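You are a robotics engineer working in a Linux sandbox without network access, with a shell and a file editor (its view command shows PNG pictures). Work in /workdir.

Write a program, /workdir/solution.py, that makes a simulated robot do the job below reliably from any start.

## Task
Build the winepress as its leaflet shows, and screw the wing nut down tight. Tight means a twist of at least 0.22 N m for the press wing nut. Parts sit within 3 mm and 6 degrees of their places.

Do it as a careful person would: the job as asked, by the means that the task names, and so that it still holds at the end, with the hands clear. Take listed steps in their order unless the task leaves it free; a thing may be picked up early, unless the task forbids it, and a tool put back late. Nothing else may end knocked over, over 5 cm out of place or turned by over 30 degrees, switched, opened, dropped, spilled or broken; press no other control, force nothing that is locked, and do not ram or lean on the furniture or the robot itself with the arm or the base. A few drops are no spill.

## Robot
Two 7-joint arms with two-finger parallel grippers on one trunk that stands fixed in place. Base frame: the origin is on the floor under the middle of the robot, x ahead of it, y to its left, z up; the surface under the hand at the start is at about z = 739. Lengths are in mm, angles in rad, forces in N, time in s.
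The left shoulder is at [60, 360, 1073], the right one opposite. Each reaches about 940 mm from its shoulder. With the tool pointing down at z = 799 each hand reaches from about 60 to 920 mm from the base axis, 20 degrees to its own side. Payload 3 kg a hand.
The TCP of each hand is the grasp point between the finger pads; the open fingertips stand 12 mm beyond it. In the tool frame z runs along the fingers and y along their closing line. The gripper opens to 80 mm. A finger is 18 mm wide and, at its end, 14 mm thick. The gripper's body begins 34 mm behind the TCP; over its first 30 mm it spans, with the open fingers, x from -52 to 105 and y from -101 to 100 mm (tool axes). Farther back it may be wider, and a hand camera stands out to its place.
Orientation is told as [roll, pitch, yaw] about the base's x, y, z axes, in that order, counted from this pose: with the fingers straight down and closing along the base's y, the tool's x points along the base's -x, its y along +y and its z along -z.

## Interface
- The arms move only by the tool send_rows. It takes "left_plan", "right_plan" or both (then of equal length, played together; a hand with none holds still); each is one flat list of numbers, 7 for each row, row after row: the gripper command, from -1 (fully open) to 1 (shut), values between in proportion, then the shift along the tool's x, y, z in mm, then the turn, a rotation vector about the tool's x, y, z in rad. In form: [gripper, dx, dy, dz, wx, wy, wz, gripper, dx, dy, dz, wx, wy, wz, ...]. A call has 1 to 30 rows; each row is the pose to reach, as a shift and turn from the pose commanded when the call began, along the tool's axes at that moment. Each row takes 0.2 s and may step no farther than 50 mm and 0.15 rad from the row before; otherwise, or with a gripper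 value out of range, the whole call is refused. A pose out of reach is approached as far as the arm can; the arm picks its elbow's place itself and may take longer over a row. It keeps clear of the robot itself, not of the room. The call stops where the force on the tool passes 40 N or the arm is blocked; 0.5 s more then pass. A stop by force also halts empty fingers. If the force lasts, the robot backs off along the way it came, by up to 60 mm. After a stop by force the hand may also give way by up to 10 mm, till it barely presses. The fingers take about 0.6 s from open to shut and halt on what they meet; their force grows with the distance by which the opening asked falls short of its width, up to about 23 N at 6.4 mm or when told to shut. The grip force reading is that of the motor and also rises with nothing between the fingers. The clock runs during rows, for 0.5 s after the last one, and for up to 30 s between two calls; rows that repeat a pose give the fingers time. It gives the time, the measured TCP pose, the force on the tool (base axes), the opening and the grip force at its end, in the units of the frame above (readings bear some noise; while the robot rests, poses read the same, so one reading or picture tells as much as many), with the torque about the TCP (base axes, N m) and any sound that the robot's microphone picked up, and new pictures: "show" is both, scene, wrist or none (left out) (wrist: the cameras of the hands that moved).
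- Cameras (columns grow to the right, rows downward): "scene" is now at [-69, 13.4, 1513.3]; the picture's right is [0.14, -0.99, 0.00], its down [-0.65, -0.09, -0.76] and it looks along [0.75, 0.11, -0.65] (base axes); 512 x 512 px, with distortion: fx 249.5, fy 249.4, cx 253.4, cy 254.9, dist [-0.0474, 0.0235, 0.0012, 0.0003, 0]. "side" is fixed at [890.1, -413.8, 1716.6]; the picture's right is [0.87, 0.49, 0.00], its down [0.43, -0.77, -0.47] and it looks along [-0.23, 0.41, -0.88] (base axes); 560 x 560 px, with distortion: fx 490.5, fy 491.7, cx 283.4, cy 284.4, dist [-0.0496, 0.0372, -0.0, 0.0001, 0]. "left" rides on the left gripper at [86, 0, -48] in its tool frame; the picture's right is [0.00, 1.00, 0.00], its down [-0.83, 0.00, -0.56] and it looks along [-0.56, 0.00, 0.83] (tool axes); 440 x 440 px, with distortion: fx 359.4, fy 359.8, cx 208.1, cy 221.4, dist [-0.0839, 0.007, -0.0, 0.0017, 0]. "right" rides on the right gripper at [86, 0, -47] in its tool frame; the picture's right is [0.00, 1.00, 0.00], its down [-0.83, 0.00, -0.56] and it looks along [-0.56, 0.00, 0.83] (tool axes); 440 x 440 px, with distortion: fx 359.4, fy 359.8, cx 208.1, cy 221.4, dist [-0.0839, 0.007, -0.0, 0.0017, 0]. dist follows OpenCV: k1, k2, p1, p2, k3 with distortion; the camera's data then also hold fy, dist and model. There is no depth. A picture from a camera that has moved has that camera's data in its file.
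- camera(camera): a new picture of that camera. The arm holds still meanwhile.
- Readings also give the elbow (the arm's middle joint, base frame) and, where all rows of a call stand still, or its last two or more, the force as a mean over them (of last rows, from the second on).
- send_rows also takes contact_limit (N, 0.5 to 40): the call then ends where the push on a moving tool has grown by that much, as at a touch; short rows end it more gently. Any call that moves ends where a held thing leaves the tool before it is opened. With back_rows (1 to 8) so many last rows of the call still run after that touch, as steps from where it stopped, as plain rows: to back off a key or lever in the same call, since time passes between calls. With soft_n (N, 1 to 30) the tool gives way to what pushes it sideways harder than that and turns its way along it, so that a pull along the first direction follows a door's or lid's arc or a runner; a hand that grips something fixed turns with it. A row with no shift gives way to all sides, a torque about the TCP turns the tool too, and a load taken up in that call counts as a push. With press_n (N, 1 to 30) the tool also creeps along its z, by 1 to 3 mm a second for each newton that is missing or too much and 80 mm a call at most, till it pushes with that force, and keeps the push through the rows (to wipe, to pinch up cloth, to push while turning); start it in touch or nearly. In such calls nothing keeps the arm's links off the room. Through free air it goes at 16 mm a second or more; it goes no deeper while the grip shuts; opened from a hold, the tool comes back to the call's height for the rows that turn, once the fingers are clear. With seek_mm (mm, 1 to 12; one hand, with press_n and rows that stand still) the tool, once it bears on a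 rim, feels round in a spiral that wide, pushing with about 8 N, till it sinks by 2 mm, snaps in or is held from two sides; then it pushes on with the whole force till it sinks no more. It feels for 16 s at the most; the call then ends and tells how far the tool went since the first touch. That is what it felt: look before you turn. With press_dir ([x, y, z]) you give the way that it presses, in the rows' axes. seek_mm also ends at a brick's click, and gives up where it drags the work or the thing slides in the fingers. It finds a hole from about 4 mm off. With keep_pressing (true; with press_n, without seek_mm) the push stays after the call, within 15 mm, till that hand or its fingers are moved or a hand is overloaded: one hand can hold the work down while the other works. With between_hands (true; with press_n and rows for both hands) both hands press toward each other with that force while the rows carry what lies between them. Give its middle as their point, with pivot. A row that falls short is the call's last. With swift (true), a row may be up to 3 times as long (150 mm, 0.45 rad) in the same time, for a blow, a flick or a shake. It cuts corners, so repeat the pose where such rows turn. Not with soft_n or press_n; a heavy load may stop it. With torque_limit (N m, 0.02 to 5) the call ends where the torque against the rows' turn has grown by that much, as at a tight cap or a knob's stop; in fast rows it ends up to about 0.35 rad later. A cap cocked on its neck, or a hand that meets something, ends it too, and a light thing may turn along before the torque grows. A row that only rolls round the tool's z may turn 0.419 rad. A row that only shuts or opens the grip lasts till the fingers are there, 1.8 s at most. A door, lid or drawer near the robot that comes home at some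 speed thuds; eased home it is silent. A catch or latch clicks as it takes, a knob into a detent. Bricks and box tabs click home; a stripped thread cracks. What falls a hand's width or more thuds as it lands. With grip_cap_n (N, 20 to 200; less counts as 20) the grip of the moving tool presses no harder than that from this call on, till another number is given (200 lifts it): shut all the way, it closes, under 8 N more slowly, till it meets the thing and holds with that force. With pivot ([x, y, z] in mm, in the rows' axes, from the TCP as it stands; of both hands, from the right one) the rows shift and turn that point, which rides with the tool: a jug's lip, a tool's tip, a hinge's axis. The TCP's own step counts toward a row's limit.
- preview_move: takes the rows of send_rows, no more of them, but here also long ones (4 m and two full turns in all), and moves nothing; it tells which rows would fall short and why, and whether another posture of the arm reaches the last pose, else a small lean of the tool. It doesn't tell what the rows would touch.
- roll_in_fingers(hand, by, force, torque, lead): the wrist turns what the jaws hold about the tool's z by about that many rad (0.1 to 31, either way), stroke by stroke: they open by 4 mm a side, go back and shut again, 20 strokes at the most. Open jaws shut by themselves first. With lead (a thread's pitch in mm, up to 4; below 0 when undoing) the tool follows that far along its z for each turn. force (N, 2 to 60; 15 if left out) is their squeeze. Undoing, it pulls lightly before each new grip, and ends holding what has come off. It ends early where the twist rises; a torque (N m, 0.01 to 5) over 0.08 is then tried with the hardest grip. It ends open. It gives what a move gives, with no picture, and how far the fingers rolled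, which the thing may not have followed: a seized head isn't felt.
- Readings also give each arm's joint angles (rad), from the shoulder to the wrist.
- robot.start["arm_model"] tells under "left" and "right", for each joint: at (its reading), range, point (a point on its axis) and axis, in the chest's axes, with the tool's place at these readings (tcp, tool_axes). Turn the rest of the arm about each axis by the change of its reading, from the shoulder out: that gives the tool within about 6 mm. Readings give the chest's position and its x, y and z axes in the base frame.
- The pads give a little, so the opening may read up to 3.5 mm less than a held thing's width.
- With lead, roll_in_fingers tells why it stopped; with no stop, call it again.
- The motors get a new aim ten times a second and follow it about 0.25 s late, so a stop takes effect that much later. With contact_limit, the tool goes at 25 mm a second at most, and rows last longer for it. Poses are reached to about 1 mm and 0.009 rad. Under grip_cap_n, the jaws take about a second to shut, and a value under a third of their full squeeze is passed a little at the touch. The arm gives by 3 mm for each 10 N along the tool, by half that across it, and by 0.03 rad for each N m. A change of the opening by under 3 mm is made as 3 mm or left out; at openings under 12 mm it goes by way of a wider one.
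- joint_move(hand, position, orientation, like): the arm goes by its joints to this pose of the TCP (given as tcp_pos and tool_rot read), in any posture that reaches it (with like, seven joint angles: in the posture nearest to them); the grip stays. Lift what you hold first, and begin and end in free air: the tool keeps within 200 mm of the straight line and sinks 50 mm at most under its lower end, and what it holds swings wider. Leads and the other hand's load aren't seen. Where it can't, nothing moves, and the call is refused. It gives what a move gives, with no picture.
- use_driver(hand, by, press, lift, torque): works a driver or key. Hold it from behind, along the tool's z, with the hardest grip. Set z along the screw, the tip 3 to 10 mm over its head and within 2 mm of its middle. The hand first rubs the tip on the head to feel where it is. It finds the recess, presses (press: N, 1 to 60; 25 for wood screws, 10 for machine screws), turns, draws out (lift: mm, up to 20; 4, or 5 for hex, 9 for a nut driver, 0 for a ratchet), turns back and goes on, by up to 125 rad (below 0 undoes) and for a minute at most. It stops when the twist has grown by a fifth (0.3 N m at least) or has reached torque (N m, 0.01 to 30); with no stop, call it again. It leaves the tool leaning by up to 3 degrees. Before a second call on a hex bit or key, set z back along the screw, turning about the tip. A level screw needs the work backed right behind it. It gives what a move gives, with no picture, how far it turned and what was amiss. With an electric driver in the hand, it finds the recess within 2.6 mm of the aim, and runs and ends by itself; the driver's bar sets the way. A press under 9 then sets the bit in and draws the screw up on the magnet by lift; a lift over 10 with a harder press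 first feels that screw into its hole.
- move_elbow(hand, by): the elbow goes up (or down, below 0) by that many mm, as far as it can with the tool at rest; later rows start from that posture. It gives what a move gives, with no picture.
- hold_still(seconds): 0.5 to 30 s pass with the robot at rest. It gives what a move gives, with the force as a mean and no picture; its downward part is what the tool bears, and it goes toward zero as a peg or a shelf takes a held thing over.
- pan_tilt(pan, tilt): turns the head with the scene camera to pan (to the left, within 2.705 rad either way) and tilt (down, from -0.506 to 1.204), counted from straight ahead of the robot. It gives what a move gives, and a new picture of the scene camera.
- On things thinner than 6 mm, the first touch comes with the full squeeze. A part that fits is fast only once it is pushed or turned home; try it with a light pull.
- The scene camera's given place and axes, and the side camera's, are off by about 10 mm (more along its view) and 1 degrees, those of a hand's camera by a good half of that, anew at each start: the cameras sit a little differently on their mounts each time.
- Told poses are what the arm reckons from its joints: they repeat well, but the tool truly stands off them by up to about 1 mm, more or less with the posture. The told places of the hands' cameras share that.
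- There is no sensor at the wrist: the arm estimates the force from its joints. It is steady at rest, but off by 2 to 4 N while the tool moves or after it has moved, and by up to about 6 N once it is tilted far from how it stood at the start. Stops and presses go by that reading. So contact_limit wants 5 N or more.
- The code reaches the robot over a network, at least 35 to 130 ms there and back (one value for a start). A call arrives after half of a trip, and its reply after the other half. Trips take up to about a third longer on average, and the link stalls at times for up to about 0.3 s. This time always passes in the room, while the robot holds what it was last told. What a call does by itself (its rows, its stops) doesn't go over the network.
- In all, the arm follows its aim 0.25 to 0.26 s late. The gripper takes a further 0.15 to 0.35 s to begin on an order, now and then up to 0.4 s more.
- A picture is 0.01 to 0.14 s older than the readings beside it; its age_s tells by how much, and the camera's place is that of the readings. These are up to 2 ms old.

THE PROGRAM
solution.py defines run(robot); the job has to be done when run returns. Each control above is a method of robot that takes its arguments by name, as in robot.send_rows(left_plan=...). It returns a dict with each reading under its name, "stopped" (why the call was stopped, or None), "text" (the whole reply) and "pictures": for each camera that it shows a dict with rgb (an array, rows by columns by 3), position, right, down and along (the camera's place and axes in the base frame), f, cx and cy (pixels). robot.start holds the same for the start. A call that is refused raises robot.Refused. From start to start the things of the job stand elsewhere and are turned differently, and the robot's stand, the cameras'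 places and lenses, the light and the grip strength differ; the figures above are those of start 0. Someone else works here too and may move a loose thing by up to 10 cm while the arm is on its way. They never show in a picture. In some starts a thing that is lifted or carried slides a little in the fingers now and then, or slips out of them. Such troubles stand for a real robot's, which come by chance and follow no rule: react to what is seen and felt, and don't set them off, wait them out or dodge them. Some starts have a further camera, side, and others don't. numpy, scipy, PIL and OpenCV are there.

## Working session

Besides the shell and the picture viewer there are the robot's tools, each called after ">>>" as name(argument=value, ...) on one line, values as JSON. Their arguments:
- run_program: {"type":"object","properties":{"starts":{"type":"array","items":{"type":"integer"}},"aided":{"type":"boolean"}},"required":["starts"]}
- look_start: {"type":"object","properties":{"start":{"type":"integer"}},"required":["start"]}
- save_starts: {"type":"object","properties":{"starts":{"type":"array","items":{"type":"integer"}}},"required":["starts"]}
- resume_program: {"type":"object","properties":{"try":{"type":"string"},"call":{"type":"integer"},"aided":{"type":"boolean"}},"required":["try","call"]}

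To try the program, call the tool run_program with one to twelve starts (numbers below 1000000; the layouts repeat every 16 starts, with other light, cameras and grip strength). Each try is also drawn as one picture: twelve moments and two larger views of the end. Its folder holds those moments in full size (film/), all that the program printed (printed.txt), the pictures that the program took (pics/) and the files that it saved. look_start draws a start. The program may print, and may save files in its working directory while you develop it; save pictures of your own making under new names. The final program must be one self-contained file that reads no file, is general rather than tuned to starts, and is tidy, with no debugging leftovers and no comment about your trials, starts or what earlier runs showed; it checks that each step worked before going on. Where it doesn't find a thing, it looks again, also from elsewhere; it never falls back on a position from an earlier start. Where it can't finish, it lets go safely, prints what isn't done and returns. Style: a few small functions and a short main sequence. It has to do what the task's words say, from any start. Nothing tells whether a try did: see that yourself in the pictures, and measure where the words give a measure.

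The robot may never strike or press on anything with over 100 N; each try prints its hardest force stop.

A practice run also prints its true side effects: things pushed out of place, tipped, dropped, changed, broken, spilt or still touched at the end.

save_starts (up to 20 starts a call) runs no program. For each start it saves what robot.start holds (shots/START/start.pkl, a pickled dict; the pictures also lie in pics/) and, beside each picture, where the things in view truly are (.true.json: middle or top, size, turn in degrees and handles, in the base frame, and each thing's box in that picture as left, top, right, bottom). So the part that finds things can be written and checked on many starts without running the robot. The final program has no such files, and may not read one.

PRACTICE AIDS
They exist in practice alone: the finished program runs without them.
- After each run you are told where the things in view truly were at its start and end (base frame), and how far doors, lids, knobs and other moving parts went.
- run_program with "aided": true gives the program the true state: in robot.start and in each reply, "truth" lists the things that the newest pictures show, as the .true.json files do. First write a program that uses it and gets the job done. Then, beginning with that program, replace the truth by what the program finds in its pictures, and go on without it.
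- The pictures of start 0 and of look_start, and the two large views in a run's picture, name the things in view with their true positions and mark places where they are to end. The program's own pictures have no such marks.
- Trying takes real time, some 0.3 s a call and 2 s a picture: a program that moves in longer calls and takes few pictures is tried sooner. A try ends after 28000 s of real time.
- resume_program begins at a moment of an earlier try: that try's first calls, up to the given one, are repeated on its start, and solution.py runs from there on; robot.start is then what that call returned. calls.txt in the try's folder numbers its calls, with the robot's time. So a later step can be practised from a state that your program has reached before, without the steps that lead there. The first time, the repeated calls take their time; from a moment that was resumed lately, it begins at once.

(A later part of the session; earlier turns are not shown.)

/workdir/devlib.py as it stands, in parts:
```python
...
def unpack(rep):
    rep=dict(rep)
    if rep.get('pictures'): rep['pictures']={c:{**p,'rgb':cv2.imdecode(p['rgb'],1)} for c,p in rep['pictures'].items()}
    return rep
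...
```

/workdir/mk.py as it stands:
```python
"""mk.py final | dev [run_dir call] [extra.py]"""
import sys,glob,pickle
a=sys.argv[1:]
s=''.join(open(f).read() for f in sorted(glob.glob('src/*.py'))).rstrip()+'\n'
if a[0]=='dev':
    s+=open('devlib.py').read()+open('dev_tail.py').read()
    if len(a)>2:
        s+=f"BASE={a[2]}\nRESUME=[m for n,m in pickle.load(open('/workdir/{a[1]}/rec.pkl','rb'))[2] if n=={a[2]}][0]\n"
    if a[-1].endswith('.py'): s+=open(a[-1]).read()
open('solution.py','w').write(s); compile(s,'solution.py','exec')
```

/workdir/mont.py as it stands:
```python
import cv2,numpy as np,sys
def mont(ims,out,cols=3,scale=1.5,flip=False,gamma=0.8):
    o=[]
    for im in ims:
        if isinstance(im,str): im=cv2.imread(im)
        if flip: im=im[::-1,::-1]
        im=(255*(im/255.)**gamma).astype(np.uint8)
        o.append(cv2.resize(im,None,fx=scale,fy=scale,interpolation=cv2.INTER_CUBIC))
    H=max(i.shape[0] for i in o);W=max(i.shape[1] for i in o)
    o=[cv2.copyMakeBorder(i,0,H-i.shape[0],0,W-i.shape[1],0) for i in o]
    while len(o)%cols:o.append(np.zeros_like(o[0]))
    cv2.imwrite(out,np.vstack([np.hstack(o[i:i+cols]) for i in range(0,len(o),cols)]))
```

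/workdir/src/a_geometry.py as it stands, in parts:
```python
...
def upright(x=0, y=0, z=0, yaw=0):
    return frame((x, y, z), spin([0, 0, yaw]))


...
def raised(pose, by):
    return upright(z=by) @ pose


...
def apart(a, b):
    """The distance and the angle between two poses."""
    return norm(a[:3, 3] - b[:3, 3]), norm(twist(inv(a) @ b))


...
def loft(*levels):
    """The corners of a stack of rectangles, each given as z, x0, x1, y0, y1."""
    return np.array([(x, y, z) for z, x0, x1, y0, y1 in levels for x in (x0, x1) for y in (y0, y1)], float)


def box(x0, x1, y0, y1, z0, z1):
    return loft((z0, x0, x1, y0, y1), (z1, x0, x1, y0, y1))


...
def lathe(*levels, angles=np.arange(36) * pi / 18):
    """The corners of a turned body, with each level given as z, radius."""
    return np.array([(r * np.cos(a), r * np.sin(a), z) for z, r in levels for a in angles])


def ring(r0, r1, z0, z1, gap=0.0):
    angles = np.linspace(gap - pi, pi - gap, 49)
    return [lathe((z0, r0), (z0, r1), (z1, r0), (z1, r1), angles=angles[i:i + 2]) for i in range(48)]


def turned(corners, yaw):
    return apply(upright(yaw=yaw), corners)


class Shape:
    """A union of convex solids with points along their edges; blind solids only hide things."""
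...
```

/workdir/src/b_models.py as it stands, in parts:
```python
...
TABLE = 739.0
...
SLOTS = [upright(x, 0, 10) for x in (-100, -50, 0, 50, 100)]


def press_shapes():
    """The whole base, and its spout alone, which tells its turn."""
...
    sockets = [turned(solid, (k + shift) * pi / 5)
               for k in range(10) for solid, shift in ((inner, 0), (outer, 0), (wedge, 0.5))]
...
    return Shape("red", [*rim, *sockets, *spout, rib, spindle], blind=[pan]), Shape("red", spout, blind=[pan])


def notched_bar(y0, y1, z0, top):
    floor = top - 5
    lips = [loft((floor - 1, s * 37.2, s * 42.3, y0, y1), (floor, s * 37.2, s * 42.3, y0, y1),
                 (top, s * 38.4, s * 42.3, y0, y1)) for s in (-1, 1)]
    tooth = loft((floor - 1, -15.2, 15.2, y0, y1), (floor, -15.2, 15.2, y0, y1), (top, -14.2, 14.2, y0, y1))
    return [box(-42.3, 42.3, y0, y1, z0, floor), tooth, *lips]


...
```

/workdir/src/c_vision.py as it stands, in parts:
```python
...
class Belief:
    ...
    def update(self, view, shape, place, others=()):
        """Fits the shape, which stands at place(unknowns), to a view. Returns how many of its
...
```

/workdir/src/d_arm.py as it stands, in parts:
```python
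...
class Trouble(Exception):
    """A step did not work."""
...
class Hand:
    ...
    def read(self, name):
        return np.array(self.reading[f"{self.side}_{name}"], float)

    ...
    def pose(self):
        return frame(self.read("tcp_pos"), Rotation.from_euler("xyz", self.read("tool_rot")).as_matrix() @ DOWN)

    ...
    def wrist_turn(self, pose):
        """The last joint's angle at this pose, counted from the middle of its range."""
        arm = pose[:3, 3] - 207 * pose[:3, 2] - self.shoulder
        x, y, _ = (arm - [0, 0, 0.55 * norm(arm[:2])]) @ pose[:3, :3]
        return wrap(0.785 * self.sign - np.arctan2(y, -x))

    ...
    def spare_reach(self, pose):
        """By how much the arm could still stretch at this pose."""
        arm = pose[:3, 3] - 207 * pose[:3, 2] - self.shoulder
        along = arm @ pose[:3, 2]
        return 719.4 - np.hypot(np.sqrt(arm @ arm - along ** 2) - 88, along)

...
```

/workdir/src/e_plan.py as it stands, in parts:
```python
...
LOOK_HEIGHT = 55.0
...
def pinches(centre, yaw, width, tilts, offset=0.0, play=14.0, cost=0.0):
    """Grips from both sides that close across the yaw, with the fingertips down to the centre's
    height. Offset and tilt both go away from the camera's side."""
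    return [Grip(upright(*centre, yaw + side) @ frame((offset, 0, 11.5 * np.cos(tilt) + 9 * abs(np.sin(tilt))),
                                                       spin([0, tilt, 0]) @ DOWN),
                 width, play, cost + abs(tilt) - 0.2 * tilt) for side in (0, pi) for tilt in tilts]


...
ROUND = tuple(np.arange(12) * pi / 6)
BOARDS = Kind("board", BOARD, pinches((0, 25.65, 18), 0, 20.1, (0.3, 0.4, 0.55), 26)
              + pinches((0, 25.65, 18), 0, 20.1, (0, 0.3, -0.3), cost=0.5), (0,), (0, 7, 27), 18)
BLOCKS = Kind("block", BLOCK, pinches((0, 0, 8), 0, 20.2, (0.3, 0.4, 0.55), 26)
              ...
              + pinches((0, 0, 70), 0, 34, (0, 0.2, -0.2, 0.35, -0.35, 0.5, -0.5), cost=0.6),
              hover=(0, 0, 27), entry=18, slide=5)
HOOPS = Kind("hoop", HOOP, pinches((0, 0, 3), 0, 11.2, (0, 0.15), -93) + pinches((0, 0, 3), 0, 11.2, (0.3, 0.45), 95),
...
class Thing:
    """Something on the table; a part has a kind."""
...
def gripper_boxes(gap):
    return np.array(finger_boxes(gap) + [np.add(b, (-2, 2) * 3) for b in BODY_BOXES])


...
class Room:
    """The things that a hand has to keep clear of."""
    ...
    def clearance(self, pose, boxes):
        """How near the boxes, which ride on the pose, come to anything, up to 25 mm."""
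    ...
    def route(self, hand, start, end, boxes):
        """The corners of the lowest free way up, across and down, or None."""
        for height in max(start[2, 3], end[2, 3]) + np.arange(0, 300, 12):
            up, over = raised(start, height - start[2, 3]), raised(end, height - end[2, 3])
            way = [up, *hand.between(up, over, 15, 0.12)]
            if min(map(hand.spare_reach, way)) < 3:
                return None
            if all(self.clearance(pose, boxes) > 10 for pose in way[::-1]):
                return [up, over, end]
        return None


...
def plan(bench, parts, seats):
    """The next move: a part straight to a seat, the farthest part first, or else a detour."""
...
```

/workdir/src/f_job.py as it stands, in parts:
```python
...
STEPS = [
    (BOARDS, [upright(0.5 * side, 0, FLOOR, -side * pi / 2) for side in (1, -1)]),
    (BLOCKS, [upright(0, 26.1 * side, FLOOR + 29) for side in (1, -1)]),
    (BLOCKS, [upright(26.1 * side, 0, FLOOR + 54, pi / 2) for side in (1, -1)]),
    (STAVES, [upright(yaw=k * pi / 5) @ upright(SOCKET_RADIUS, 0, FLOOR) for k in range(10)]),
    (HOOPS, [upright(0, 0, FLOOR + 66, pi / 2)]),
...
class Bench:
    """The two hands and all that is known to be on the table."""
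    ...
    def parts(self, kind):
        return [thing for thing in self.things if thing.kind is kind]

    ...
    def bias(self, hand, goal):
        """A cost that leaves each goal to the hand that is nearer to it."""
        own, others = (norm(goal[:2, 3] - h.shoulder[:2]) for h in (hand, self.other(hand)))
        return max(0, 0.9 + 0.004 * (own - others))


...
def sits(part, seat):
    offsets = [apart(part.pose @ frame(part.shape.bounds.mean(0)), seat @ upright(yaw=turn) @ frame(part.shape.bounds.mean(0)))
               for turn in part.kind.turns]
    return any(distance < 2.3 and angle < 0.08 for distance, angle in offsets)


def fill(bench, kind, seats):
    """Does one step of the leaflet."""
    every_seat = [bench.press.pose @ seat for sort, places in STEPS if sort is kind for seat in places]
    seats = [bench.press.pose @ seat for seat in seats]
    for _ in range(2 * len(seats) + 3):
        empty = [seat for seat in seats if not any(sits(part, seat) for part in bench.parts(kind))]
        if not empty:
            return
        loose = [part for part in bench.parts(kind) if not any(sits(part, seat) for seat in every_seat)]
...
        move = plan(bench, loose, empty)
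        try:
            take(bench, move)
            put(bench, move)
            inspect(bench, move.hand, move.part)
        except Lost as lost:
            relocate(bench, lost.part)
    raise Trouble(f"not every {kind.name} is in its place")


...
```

```bash
cd /workdir && python - <<'E'
import re
p='src/b_models.py'; s=open(p).read()
a=s.index('FLOOR = 59.0'); b=s.index('def notched_bar')
s=s[:a]+'''FLOOR = 56.0
SOCKET_RADIUS, SOCKET_DEPTH = 69.0, 18.0
SPINDLE_TOP = FLOOR + 124.7
SLOTS = [upright(x, 0, 10) for x in (-100, -50, 0, 50, 100)]


def press_shapes():
    """The whole base, and its spout alone, which tells its turn."""
    top, bevel = FLOOR + SOCKET_DEPTH, FLOOR + SOCKET_DEPTH - 2.6
    inner = loft((FLOOR, 59, 63.69, -9.2, 9.2), (bevel, 59, 63.7, -9.2, 9.2), (top, 59, 62.5, -9.2, 9.2))
    outer = loft((FLOOR, 74.4, 80.4, -11.2, 11.2), (bevel, 74.4, 80.4, -11.2, 11.2), (top, 76, 80.4, -11.2, 11.2))
    wedge = np.array([(x, side * (y + more), z) for z, more in ((FLOOR, 1.1), (bevel, 1.1), (top, 0))
                      for x, y in ((67.3, 2.4), (78.4, 5.9)) for side in (-1, 1)])
    sockets = [turned(solid, (k + shift) * pi / 5)
               for k in range(10) for solid, shift in ((inner, 0), (outer, 0), (wedge, 0.5))]
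    spout = [np.array([(x, side * y, FLOOR + z) for y in (13.3, 17.1)
                       for x, z in ((-94, 15), (-94, -2), (-122, 4.7), (-122, -2.8))]) for side in (-1, 1)]
    rib = box(-2.1, 2.1, -55.9, 55.9, FLOOR, FLOOR + 7.5)
    spindle = lathe((FLOOR, 6.1), (SPINDLE_TOP - 4.4, 6.1), (SPINDLE_TOP, 4.2), angles=np.arange(18) * pi / 9)
    rim, pan = ring(93.9, 98.2, FLOOR - 2, FLOOR + 14.9, gap=0.15), lathe((FLOOR - 2, 95), (FLOOR, 95))
    return Shape("red", [*rim, *sockets, *spout, rib, spindle], blind=[pan]), Shape("red", spout, blind=[pan])


'''+s[b:]
open(p,'w').write(s)
p='src/e_plan.py'; s=open(p).read()
s=s.replace('(0, 7, 26), 16)','(0, 7, 27), 18)').replace('hover=(0, 0, 25), entry=16, slide=5','hover=(0, 0, 27), entry=18, slide=5')
open(p,'w').write(s)
p='src/f_job.py'; s=open(p).read()
s=s.replace('''        loose = [part for part in bench.parts(kind) if not any(sits(part, seat) for seat in every_seat)]
''','''        loose = [part for part in bench.parts(kind) if not any(sits(part, seat) for seat in every_seat)]
        if any(apart(part.pose, seat)[0] < 15 for part in loose for seat in empty):
            raise Trouble(f"a {kind.name} is askew")
''')
open(p,'w').write(s)
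E
python mk.py dev
```

```text
(no output)
```

>>> run_program(starts=[0], aided=true)

```text
start 0: the program ran to its end; ended at 140 s after 89 calls; force stops 0; side effects: none; picture: runs/010_start0/film.png
truly, at the start (base frame, mm): press stave middle [698.0, 258.0, 798.0], turned 0.0 degrees; press stave middle [748.0, 258.0, 798.0], turned 0.0 degrees; press stave middle [798.0, 257.0, 798.0], turned 0.0 degrees; press stave middle [848.0, 257.0, 798.0], turned 0.0 degrees; press stave middle [898.0, 256.0, 798.0], turned 0.0 degrees; press stave middle [615.0, -104.0, 798.0], turned 4.0 degrees; press stave middle [665.0, -100.0, 798.0], turned 4.0 degrees; press stave middle [715.0, -97.0, 798.0], turned 4.0 degrees; press stave middle [765.0, -94.0, 798.0], turned 4.0 degrees; press stave middle [815.0, -91.0, 798.0], turned 4.0 degrees; press hoop middle [721.0, 433.0, 747.0], turned -22.0 degrees; half moon board middle [560.0, -244.0, 756.0], turned -89.0 degrees; half moon board middle [661.0, -220.0, 756.0], turned -77.0 degrees; notched press block middle [771.0, -175.0, 754.0], turned 3.0 degrees; notched press block middle [806.0, -223.0, 754.0], turned 8.0 degrees; notched press block middle [807.0, -278.0, 754.0], turned -12.0 degrees
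truly, at the end (base frame, mm): press stave middle [698.0, 258.0, 798.0], turned 0.0 degrees; press stave middle [748.0, 258.0, 798.0], turned 0.0 degrees; press stave middle [798.0, 257.0, 798.0], turned 0.0 degrees; press stave middle [848.0, 257.0, 798.0], turned 0.0 degrees; press stave middle [898.0, 256.0, 798.0], turned 0.0 degrees; press stave middle [615.0, -104.0, 798.0], turned 4.0 degrees; press stave middle [665.0, -100.0, 798.0], turned 4.0 degrees; press stave middle [715.0, -97.0, 798.0], turned 4.0 degrees; press stave middle [765.0, -94.0, 798.0], turned 4.0 degrees; press stave middle [815.0, -91.0, 798.0], turned 4.0 degrees; press hoop middle [721.0, 433.0, 747.0], turned -22.0 degrees; half moon board middle [560.0, -244.0, 756.0], turned -89.0 degrees; half moon board middle [750.0, 100.0, 812.0], turned -90.0 degrees; notched press block middle [771.0, -175.0, 754.0], turned 3.0 degrees; notched press block middle [806.0, -223.0, 754.0], turned 8.0 degrees; notched press block middle [807.0, -278.0, 754.0], turned -12.0 degrees
EXC Trouble('the left hand finds no free way') at run:1161 run:1054 fill:1042 take:951 travel:813
```

```bash
cd /workdir && cat runs/010_start0/log.txt
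```

```text
   9    fit PRESS 0.83 (-1.2 -0.3 3.0) (-0.4 0.1 0.3) [718.8 101.7 742.0 y-179.7 l-0.4,0.1]
  24 calib left (-3.0 -0.3 3.4) [719.7 100.9 738.8 y0.2 l0.0,-0.0]
  34    fit PRESS 0.83 (-6.4 -1.2 12.0) (0.3 -0.4 -0.8) [717.6 104.8 751.0 y-179.6 l0.3,-0.4]
  49 calib right (-2.4 -1.9 11.0) [720.3 101.1 739.1 y-0.0 l0.1,-0.0]
  50 things 23 PRESS(720 101) RACK(715 -96) RACK(798 258) LEAFLET(882 -83) HOOP(720 434) BOARD(531 -243) BOARD(632 -225) BLOCK(772 -174) BLOCK(807 -276) BLOCK(806 -222) BLOCK(864 -325) PLATE(912 399) NUT(640 -332)
  50 MOVE board right w20.1 tilt 0.40 cost 2.34 [632.4 -224.6 738.8 y-77.4 l0.0,0.0] -> [720.2 100.9 794.8 y-89.8 l0.0,-0.0]
  56    fit BOARD 0.94 (-0.0 -0.1 -0.6) (0.0 0.1 0.4) [632.4 -224.7 738.3 y-77.0 l0.1,0.1]
  62    play right {'contact_limit': 8.0} None err (-0.1 -0.4 0.2) F (1.3 2.5 -0.9) z 772.5
  68    gap 19.8 force 22.8
  74    fit PRESS 0.76 (0.8 0.7 0.5) (0.0 -0.0 -0.2) [720.5 101.6 739.3 y0.0 l0.1,-0.0]
  74    fit BOARD 0.77 (-0.3 0.2 -0.3) (0.2 0.3 0.1) tool
  80    play right {'contact_limit': 8.0} None err (0.0 0.1 0.5) F (1.6 1.2 -1.9) z 827.0
  83    put -0.41935035710647384
  85    fit PRESS 0.85 (0.9 0.5 0.6) (0.0 -0.0 -0.2) [720.6 101.5 739.4 y-0.1 l0.1,-0.0]
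  85    fit BOARD 0.91 (0.0 0.1 -0.7) (0.1 0.4 0.2) [721.1 101.5 794.7 y-89.8 l0.2,0.3]
  85    stands [0.5 0.1 55.3 y-89.8 l0.1,0.4] ([750.0, 100.0, 812.0], -90.0, 0, [795.0, 829.0])
  85 MOVE board left w20.1 tilt 0.00 cost 6.33 [530.7 -243.1 738.9 y-88.8 l0.0,0.0] -> [580.0 325.0 739.0 y-88.8 l0.0,0.0]
  89 EXC Trouble('the left hand finds no free way') at run:1161 run:1054 fill:1042 take:951 travel:813
```

View /workdir/runs/010_start0/film.png

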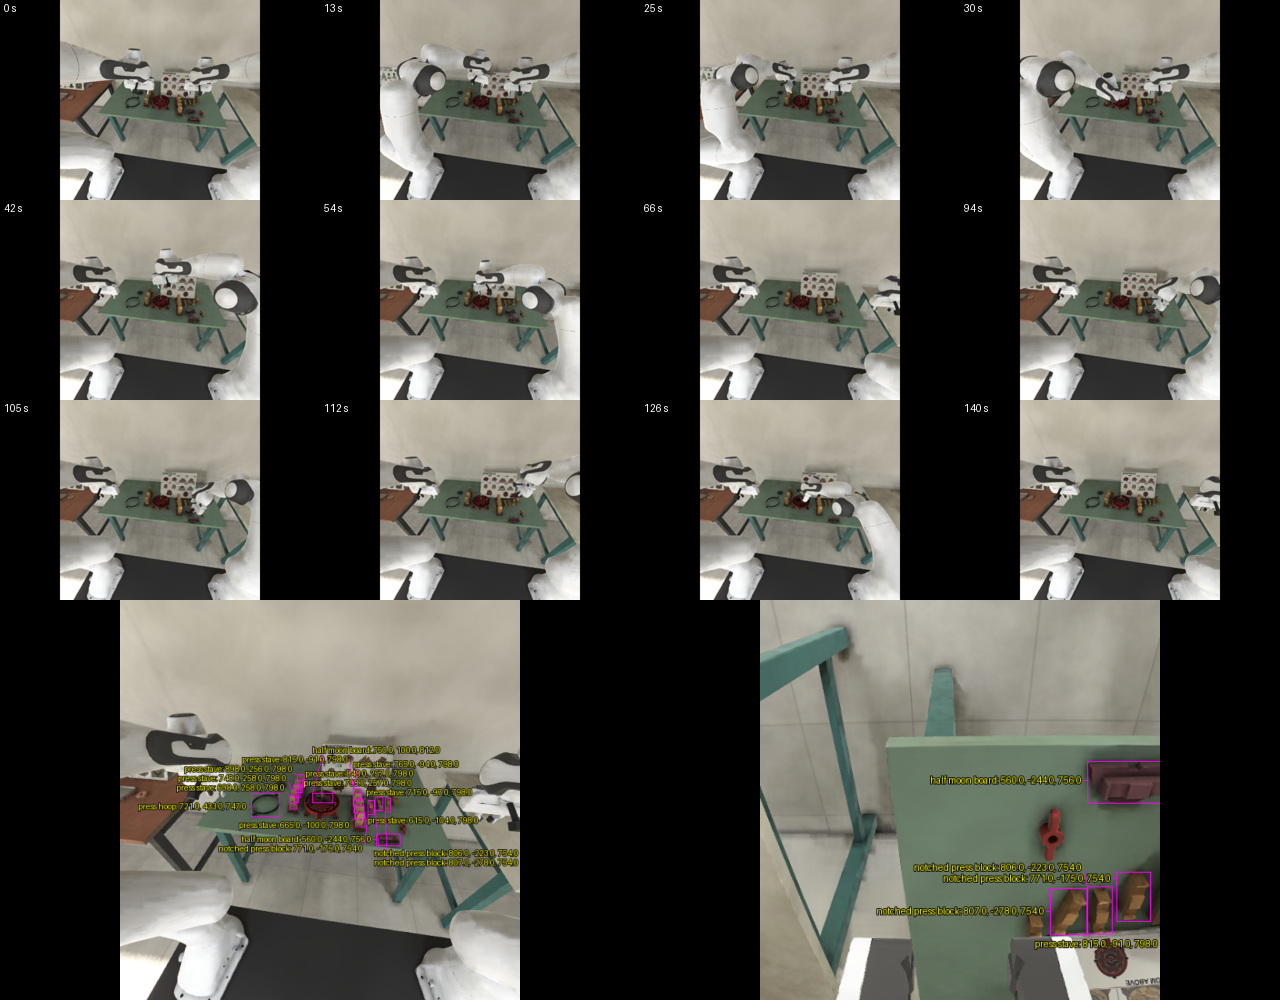

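```bash
cd /workdir && cat >> devtools.py <<'E'
def bench_at(run,call):
    st,calls,marks=pickle.load(open(f'/workdir/runs/{run}/rec.pkl','rb'))
    class R: start=unpack(st)
    b=Bench(R); s=[m for n,m in marks if n<=call][-1]; G=globals()
    for sh,k,d in s['things']:
        t=Thing(G[sh],None,G.get(k)); t.__dict__.update(d); b.things.append(t)
    b.press=b.things[0]
    for h,d in zip(b.hands,s['hands']): h.__dict__.update(d)
    return b
def why(b,part,pose,hand,gap):
    """which thing and which box are nearest"""
    out=[]
    for t in b.things:
        if t is part: continue
        r=Room([t])
        for i,bx in enumerate(gripper_boxes(gap)):
            out.append((min(r.clearance(raised(pose,h),bx[None]) for h in (0,12,25,45,70,100)),[k for k,v in globals().items() if v is t.shape][0],i))
    c=min(out); return f'{c[0]:.1f} {c[1]} box{c[2]} reach {hand.spare_reach(pose):.0f}/{hand.spare_reach(raised(pose,LOOK_HEIGHT)):.0f} wrist {hand.wrist_turn(pose):.2f}'
E
cat > q.py <<'E'
from devtools import *
b=bench_at('010_start0',85); part=[p for p in b.parts(BOARDS) if p.pose[2,3]<750][0]; h=b.hands[1]
for seat in STEPS[0][1]:
  for g in BOARDS.grips[:6]:
    print(f'{np.arcsin(g.pose[2,0]):.2f} {g.cost:.2f}', why(b,part,part.pose@g.pose,h,g.width+g.play),'|',why(b,part,b.press.pose@seat@g.pose,h,g.width+6), round(b.bias(h,b.press.pose@seat),2))
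E
python q.py
```

```text
0.30 0.24 17.8 BLOCK box3 reach 295/305 wrist -2.17 | 0.2 PRESS box3 reach 23/25 wrist -2.66 1.28
0.40 0.32 17.8 BLOCK box3 reach 294/305 wrist -2.06 | 0.6 PRESS box3 reach 30/34 wrist -2.55 1.28
0.55 0.44 17.8 BLOCK box3 reach 291/302 wrist -1.92 | 0.5 PRESS box3 reach 40/44 wrist -2.39 1.28
0.30 0.24 3.4 STAVE box13 reach 262/270 wrist 0.24 | 0.2 PRESS box0 reach -72/-72 wrist 0.01 1.28
0.40 0.32 0.0 STAVE box13 reach 253/262 wrist 0.17 | 0.6 PRESS box0 reach -86/-85 wrist -0.03 1.28
0.55 0.44 0.0 STAVE box13 reach 239/248 wrist 0.07 | 0.5 PRESS box0 reach -107/-106 wrist -0.08 1.28
0.30 0.24 17.8 BLOCK box3 reach 295/305 wrist -2.17 | 0.2 PRESS box3 reach -32/-32 wrist -0.03 1.28
0.40 0.32 17.8 BLOCK box3 reach 294/305 wrist -2.06 | 0.6 PRESS box3 reach -46/-46 wrist -0.06 1.28
0.55 0.44 17.8 BLOCK box3 reach 291/302 wrist -1.92 | 0.5 PRESS box3 reach -68/-67 wrist -0.11 1.28
0.30 0.24 3.4 STAVE box13 reach 262/270 wrist 0.24 | 0.2 PRESS box0 reach 68/71 wrist -2.69 1.28
0.40 0.32 0.0 STAVE box13 reach 253/262 wrist 0.17 | 0.6 PRESS box0 reach 76/79 wrist -2.58 1.28
0.55 0.44 0.0 STAVE box13 reach 239/248 wrist 0.07 | 0.5 PRESS box0 reach 86/91 wrist -2.41 1.28
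```

```bash
cd /workdir && python - <<'E'
p='src/e_plan.py'; s=open(p).read()
s=s.replace('pinches((0, 25.65, 18), 0','pinches((0, 25.65, 20.5), 0')
old=s[s.index('        for height in max(start[2, 3], end[2, 3])'):s.index('            way = [up')]
s=s.replace(old,'''        for height in min(start[2, 3], end[2, 3]) + np.arange(0, 360, 12):
            up, over = (raised(pose, max(0, height - pose[2, 3])) for pose in (start, end))
''')
open(p,'w').write(s)
E
cat > t7.py <<'E'
from devtools import *
b=bench_at(sys.argv[1],int(sys.argv[2])); done=[]; out=[]
for kind,seats in STEPS:
    seats=[b.press.pose@q for q in seats]
    for p in b.parts(kind):
        k=[i for i,q in enumerate(seats) if sits(p,q)]
        if k: seats.pop(k[0]); done.append(p)
    while seats:
        t=time.time(); m=plan(b,[p for p in b.parts(kind) if p not in done],seats)
        k=[i for i,q in enumerate(seats) if norm(q[:3,3]-m.goal[:3,3])<.1]
        print(kind.name,m.hand.side,m.grip.width,f'{np.arcsin(m.grip.pose[2,0]):.2f} cost {m.cost:.2f}',m.part.pose[:2,3].round(),m.goal[:2,3].round(),'' if k else 'RELAY',round(time.time()-t))
        m.part.pose=m.goal
        if k: seats.pop(k[0]); done.append(m.part)
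E
python t7.py 010_start0 85; python mk.py dev runs/010_start0 85; sed -n 84,90p runs/010_start0/calls.txt | cut -c1-150
```

```text
board right 20.1 0.30 cost 1.79 [ 531. -243.] [719. 101.]  0
block right 20.2 0.30 cost 2.15 [ 806. -222.] [720.  75.]  0
block right 20.2 0.30 cost 1.63 [ 807. -276.] [720. 127.]  0
block right 20.2 0.30 cost 1.62 [ 864. -325.] [694. 101.]  0
block right 5 0.00 cost 6.65 [ 772. -174.] [ 755. -235.] RELAY 2
block right 20.2 0.40 cost 1.67 [ 755. -235.] [746. 101.]  0
stave left 34 0.35 cost 1.24 [898. 258.] [698. 166.]  0
stave right 10 0.30 cost 1.55 [815. -90.] [741.  35.]  0
stave left 10 0.15 cost 0.76 [848. 258.] [741. 167.]  1
stave right 10 0.15 cost 1.22 [765. -93.] [699.  35.]  0
stave left 10 0.15 cost 0.48 [798. 259.] [664. 141.]  0
stave left 10 -0.15 cost 0.67 [715. -96.] [775. 142.]  0
stave left 10 0.00 cost 0.49 [748. 259.] [651. 101.]  0
stave left 10 0.00 cost 0.57 [665. -99.] [789. 101.]  0
stave left 10 0.15 cost 0.81 [698. 259.] [664.  60.]  0
stave left 10 0.15 cost 0.84 [ 615. -103.] [776.  61.]  0
hoop left 11.2 0.00 cost 0.58 [720. 434.] [720. 101.]  0
plate left 35 0.45 cost 0.95 [912. 399.] [720. 101.]  0
84 130.1 s hold_still
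85 130.2 s camera
86 133.2 s send_rows
87 137.3 s send_rows
88 138.3 s send_rows
89 140.1 s send_rows
```

>>> resume_program(try="010_start0", call=85, aided=true)

```text
start 0: the program ran to its end; ended at 910 s after 588 calls; force stops 1, the hardest at 56 N; side effects: gp hoop is still touched; picture: runs/011_start0/film.png
truly, at the start (base frame, mm): press stave middle [698.0, 258.0, 798.0], turned 0.0 degrees; press stave middle [748.0, 258.0, 798.0], turned 0.0 degrees; press stave middle [798.0, 257.0, 798.0], turned 0.0 degrees; press stave middle [848.0, 257.0, 798.0], turned 0.0 degrees; press stave middle [898.0, 256.0, 798.0], turned 0.0 degrees; press stave middle [615.0, -104.0, 798.0], turned 4.0 degrees; press stave middle [665.0, -100.0, 798.0], turned 4.0 degrees; press stave middle [715.0, -97.0, 798.0], turned 4.0 degrees; press stave middle [765.0, -94.0, 798.0], turned 4.0 degrees; press stave middle [815.0, -91.0, 798.0], turned 4.0 degrees; press hoop middle [721.0, 433.0, 747.0], turned -22.0 degrees; half moon board middle [560.0, -244.0, 756.0], turned -89.0 degrees; half moon board middle [661.0, -220.0, 756.0], turned -77.0 degrees; notched press block middle [771.0, -175.0, 754.0], turned 3.0 degrees; notched press block middle [806.0, -223.0, 754.0], turned 8.0 degrees; notched press block middle [807.0, -278.0, 754.0], turned -12.0 degrees
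truly, at the end (base frame, mm): press stave middle [665.0, 60.0, 844.0], turned 36.0 degrees; press stave middle [651.0, 100.0, 844.0], turned 0.0 degrees; press stave middle [664.0, 140.0, 844.0], turned -36.0 degrees; press stave middle [739.0, 161.0, 844.0], turned 72.0 degrees; press stave middle [698.0, 160.0, 845.0], turned -72.0 degrees; press stave middle [776.0, 59.0, 844.0], turned -36.0 degrees; press stave middle [789.0, 99.0, 844.0], turned 0.0 degrees; press stave middle [775.0, 140.0, 844.0], turned 36.0 degrees; press stave middle [699.0, 34.0, 844.0], turned 72.0 degrees; press stave middle [741.0, 34.0, 844.0], turned -72.0 degrees; press hoop middle [731.0, 229.0, 894.0], turned -61.0 degrees; half moon board middle [690.0, 100.0, 812.0], turned 90.0 degrees; half moon board middle [750.0, 100.0, 812.0], turned -90.0 degrees; notched press block middle [746.0, 100.0, 864.0], turned 90.0 degrees; notched press block middle [720.0, 74.0, 839.0], turned 0.0 degrees; notched press block middle [720.0, 126.0, 839.0], turned 0.0 degrees
EXC Trouble('the left arm stopped on its way: stopped in row 9 (left hand): the force on the tool passed its limit at 56 N (the readings are from after the stop); the commanded pose is now the measured one') at run:1161 run:1054 fill:1043 put:1005 travel:815 move:558
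```

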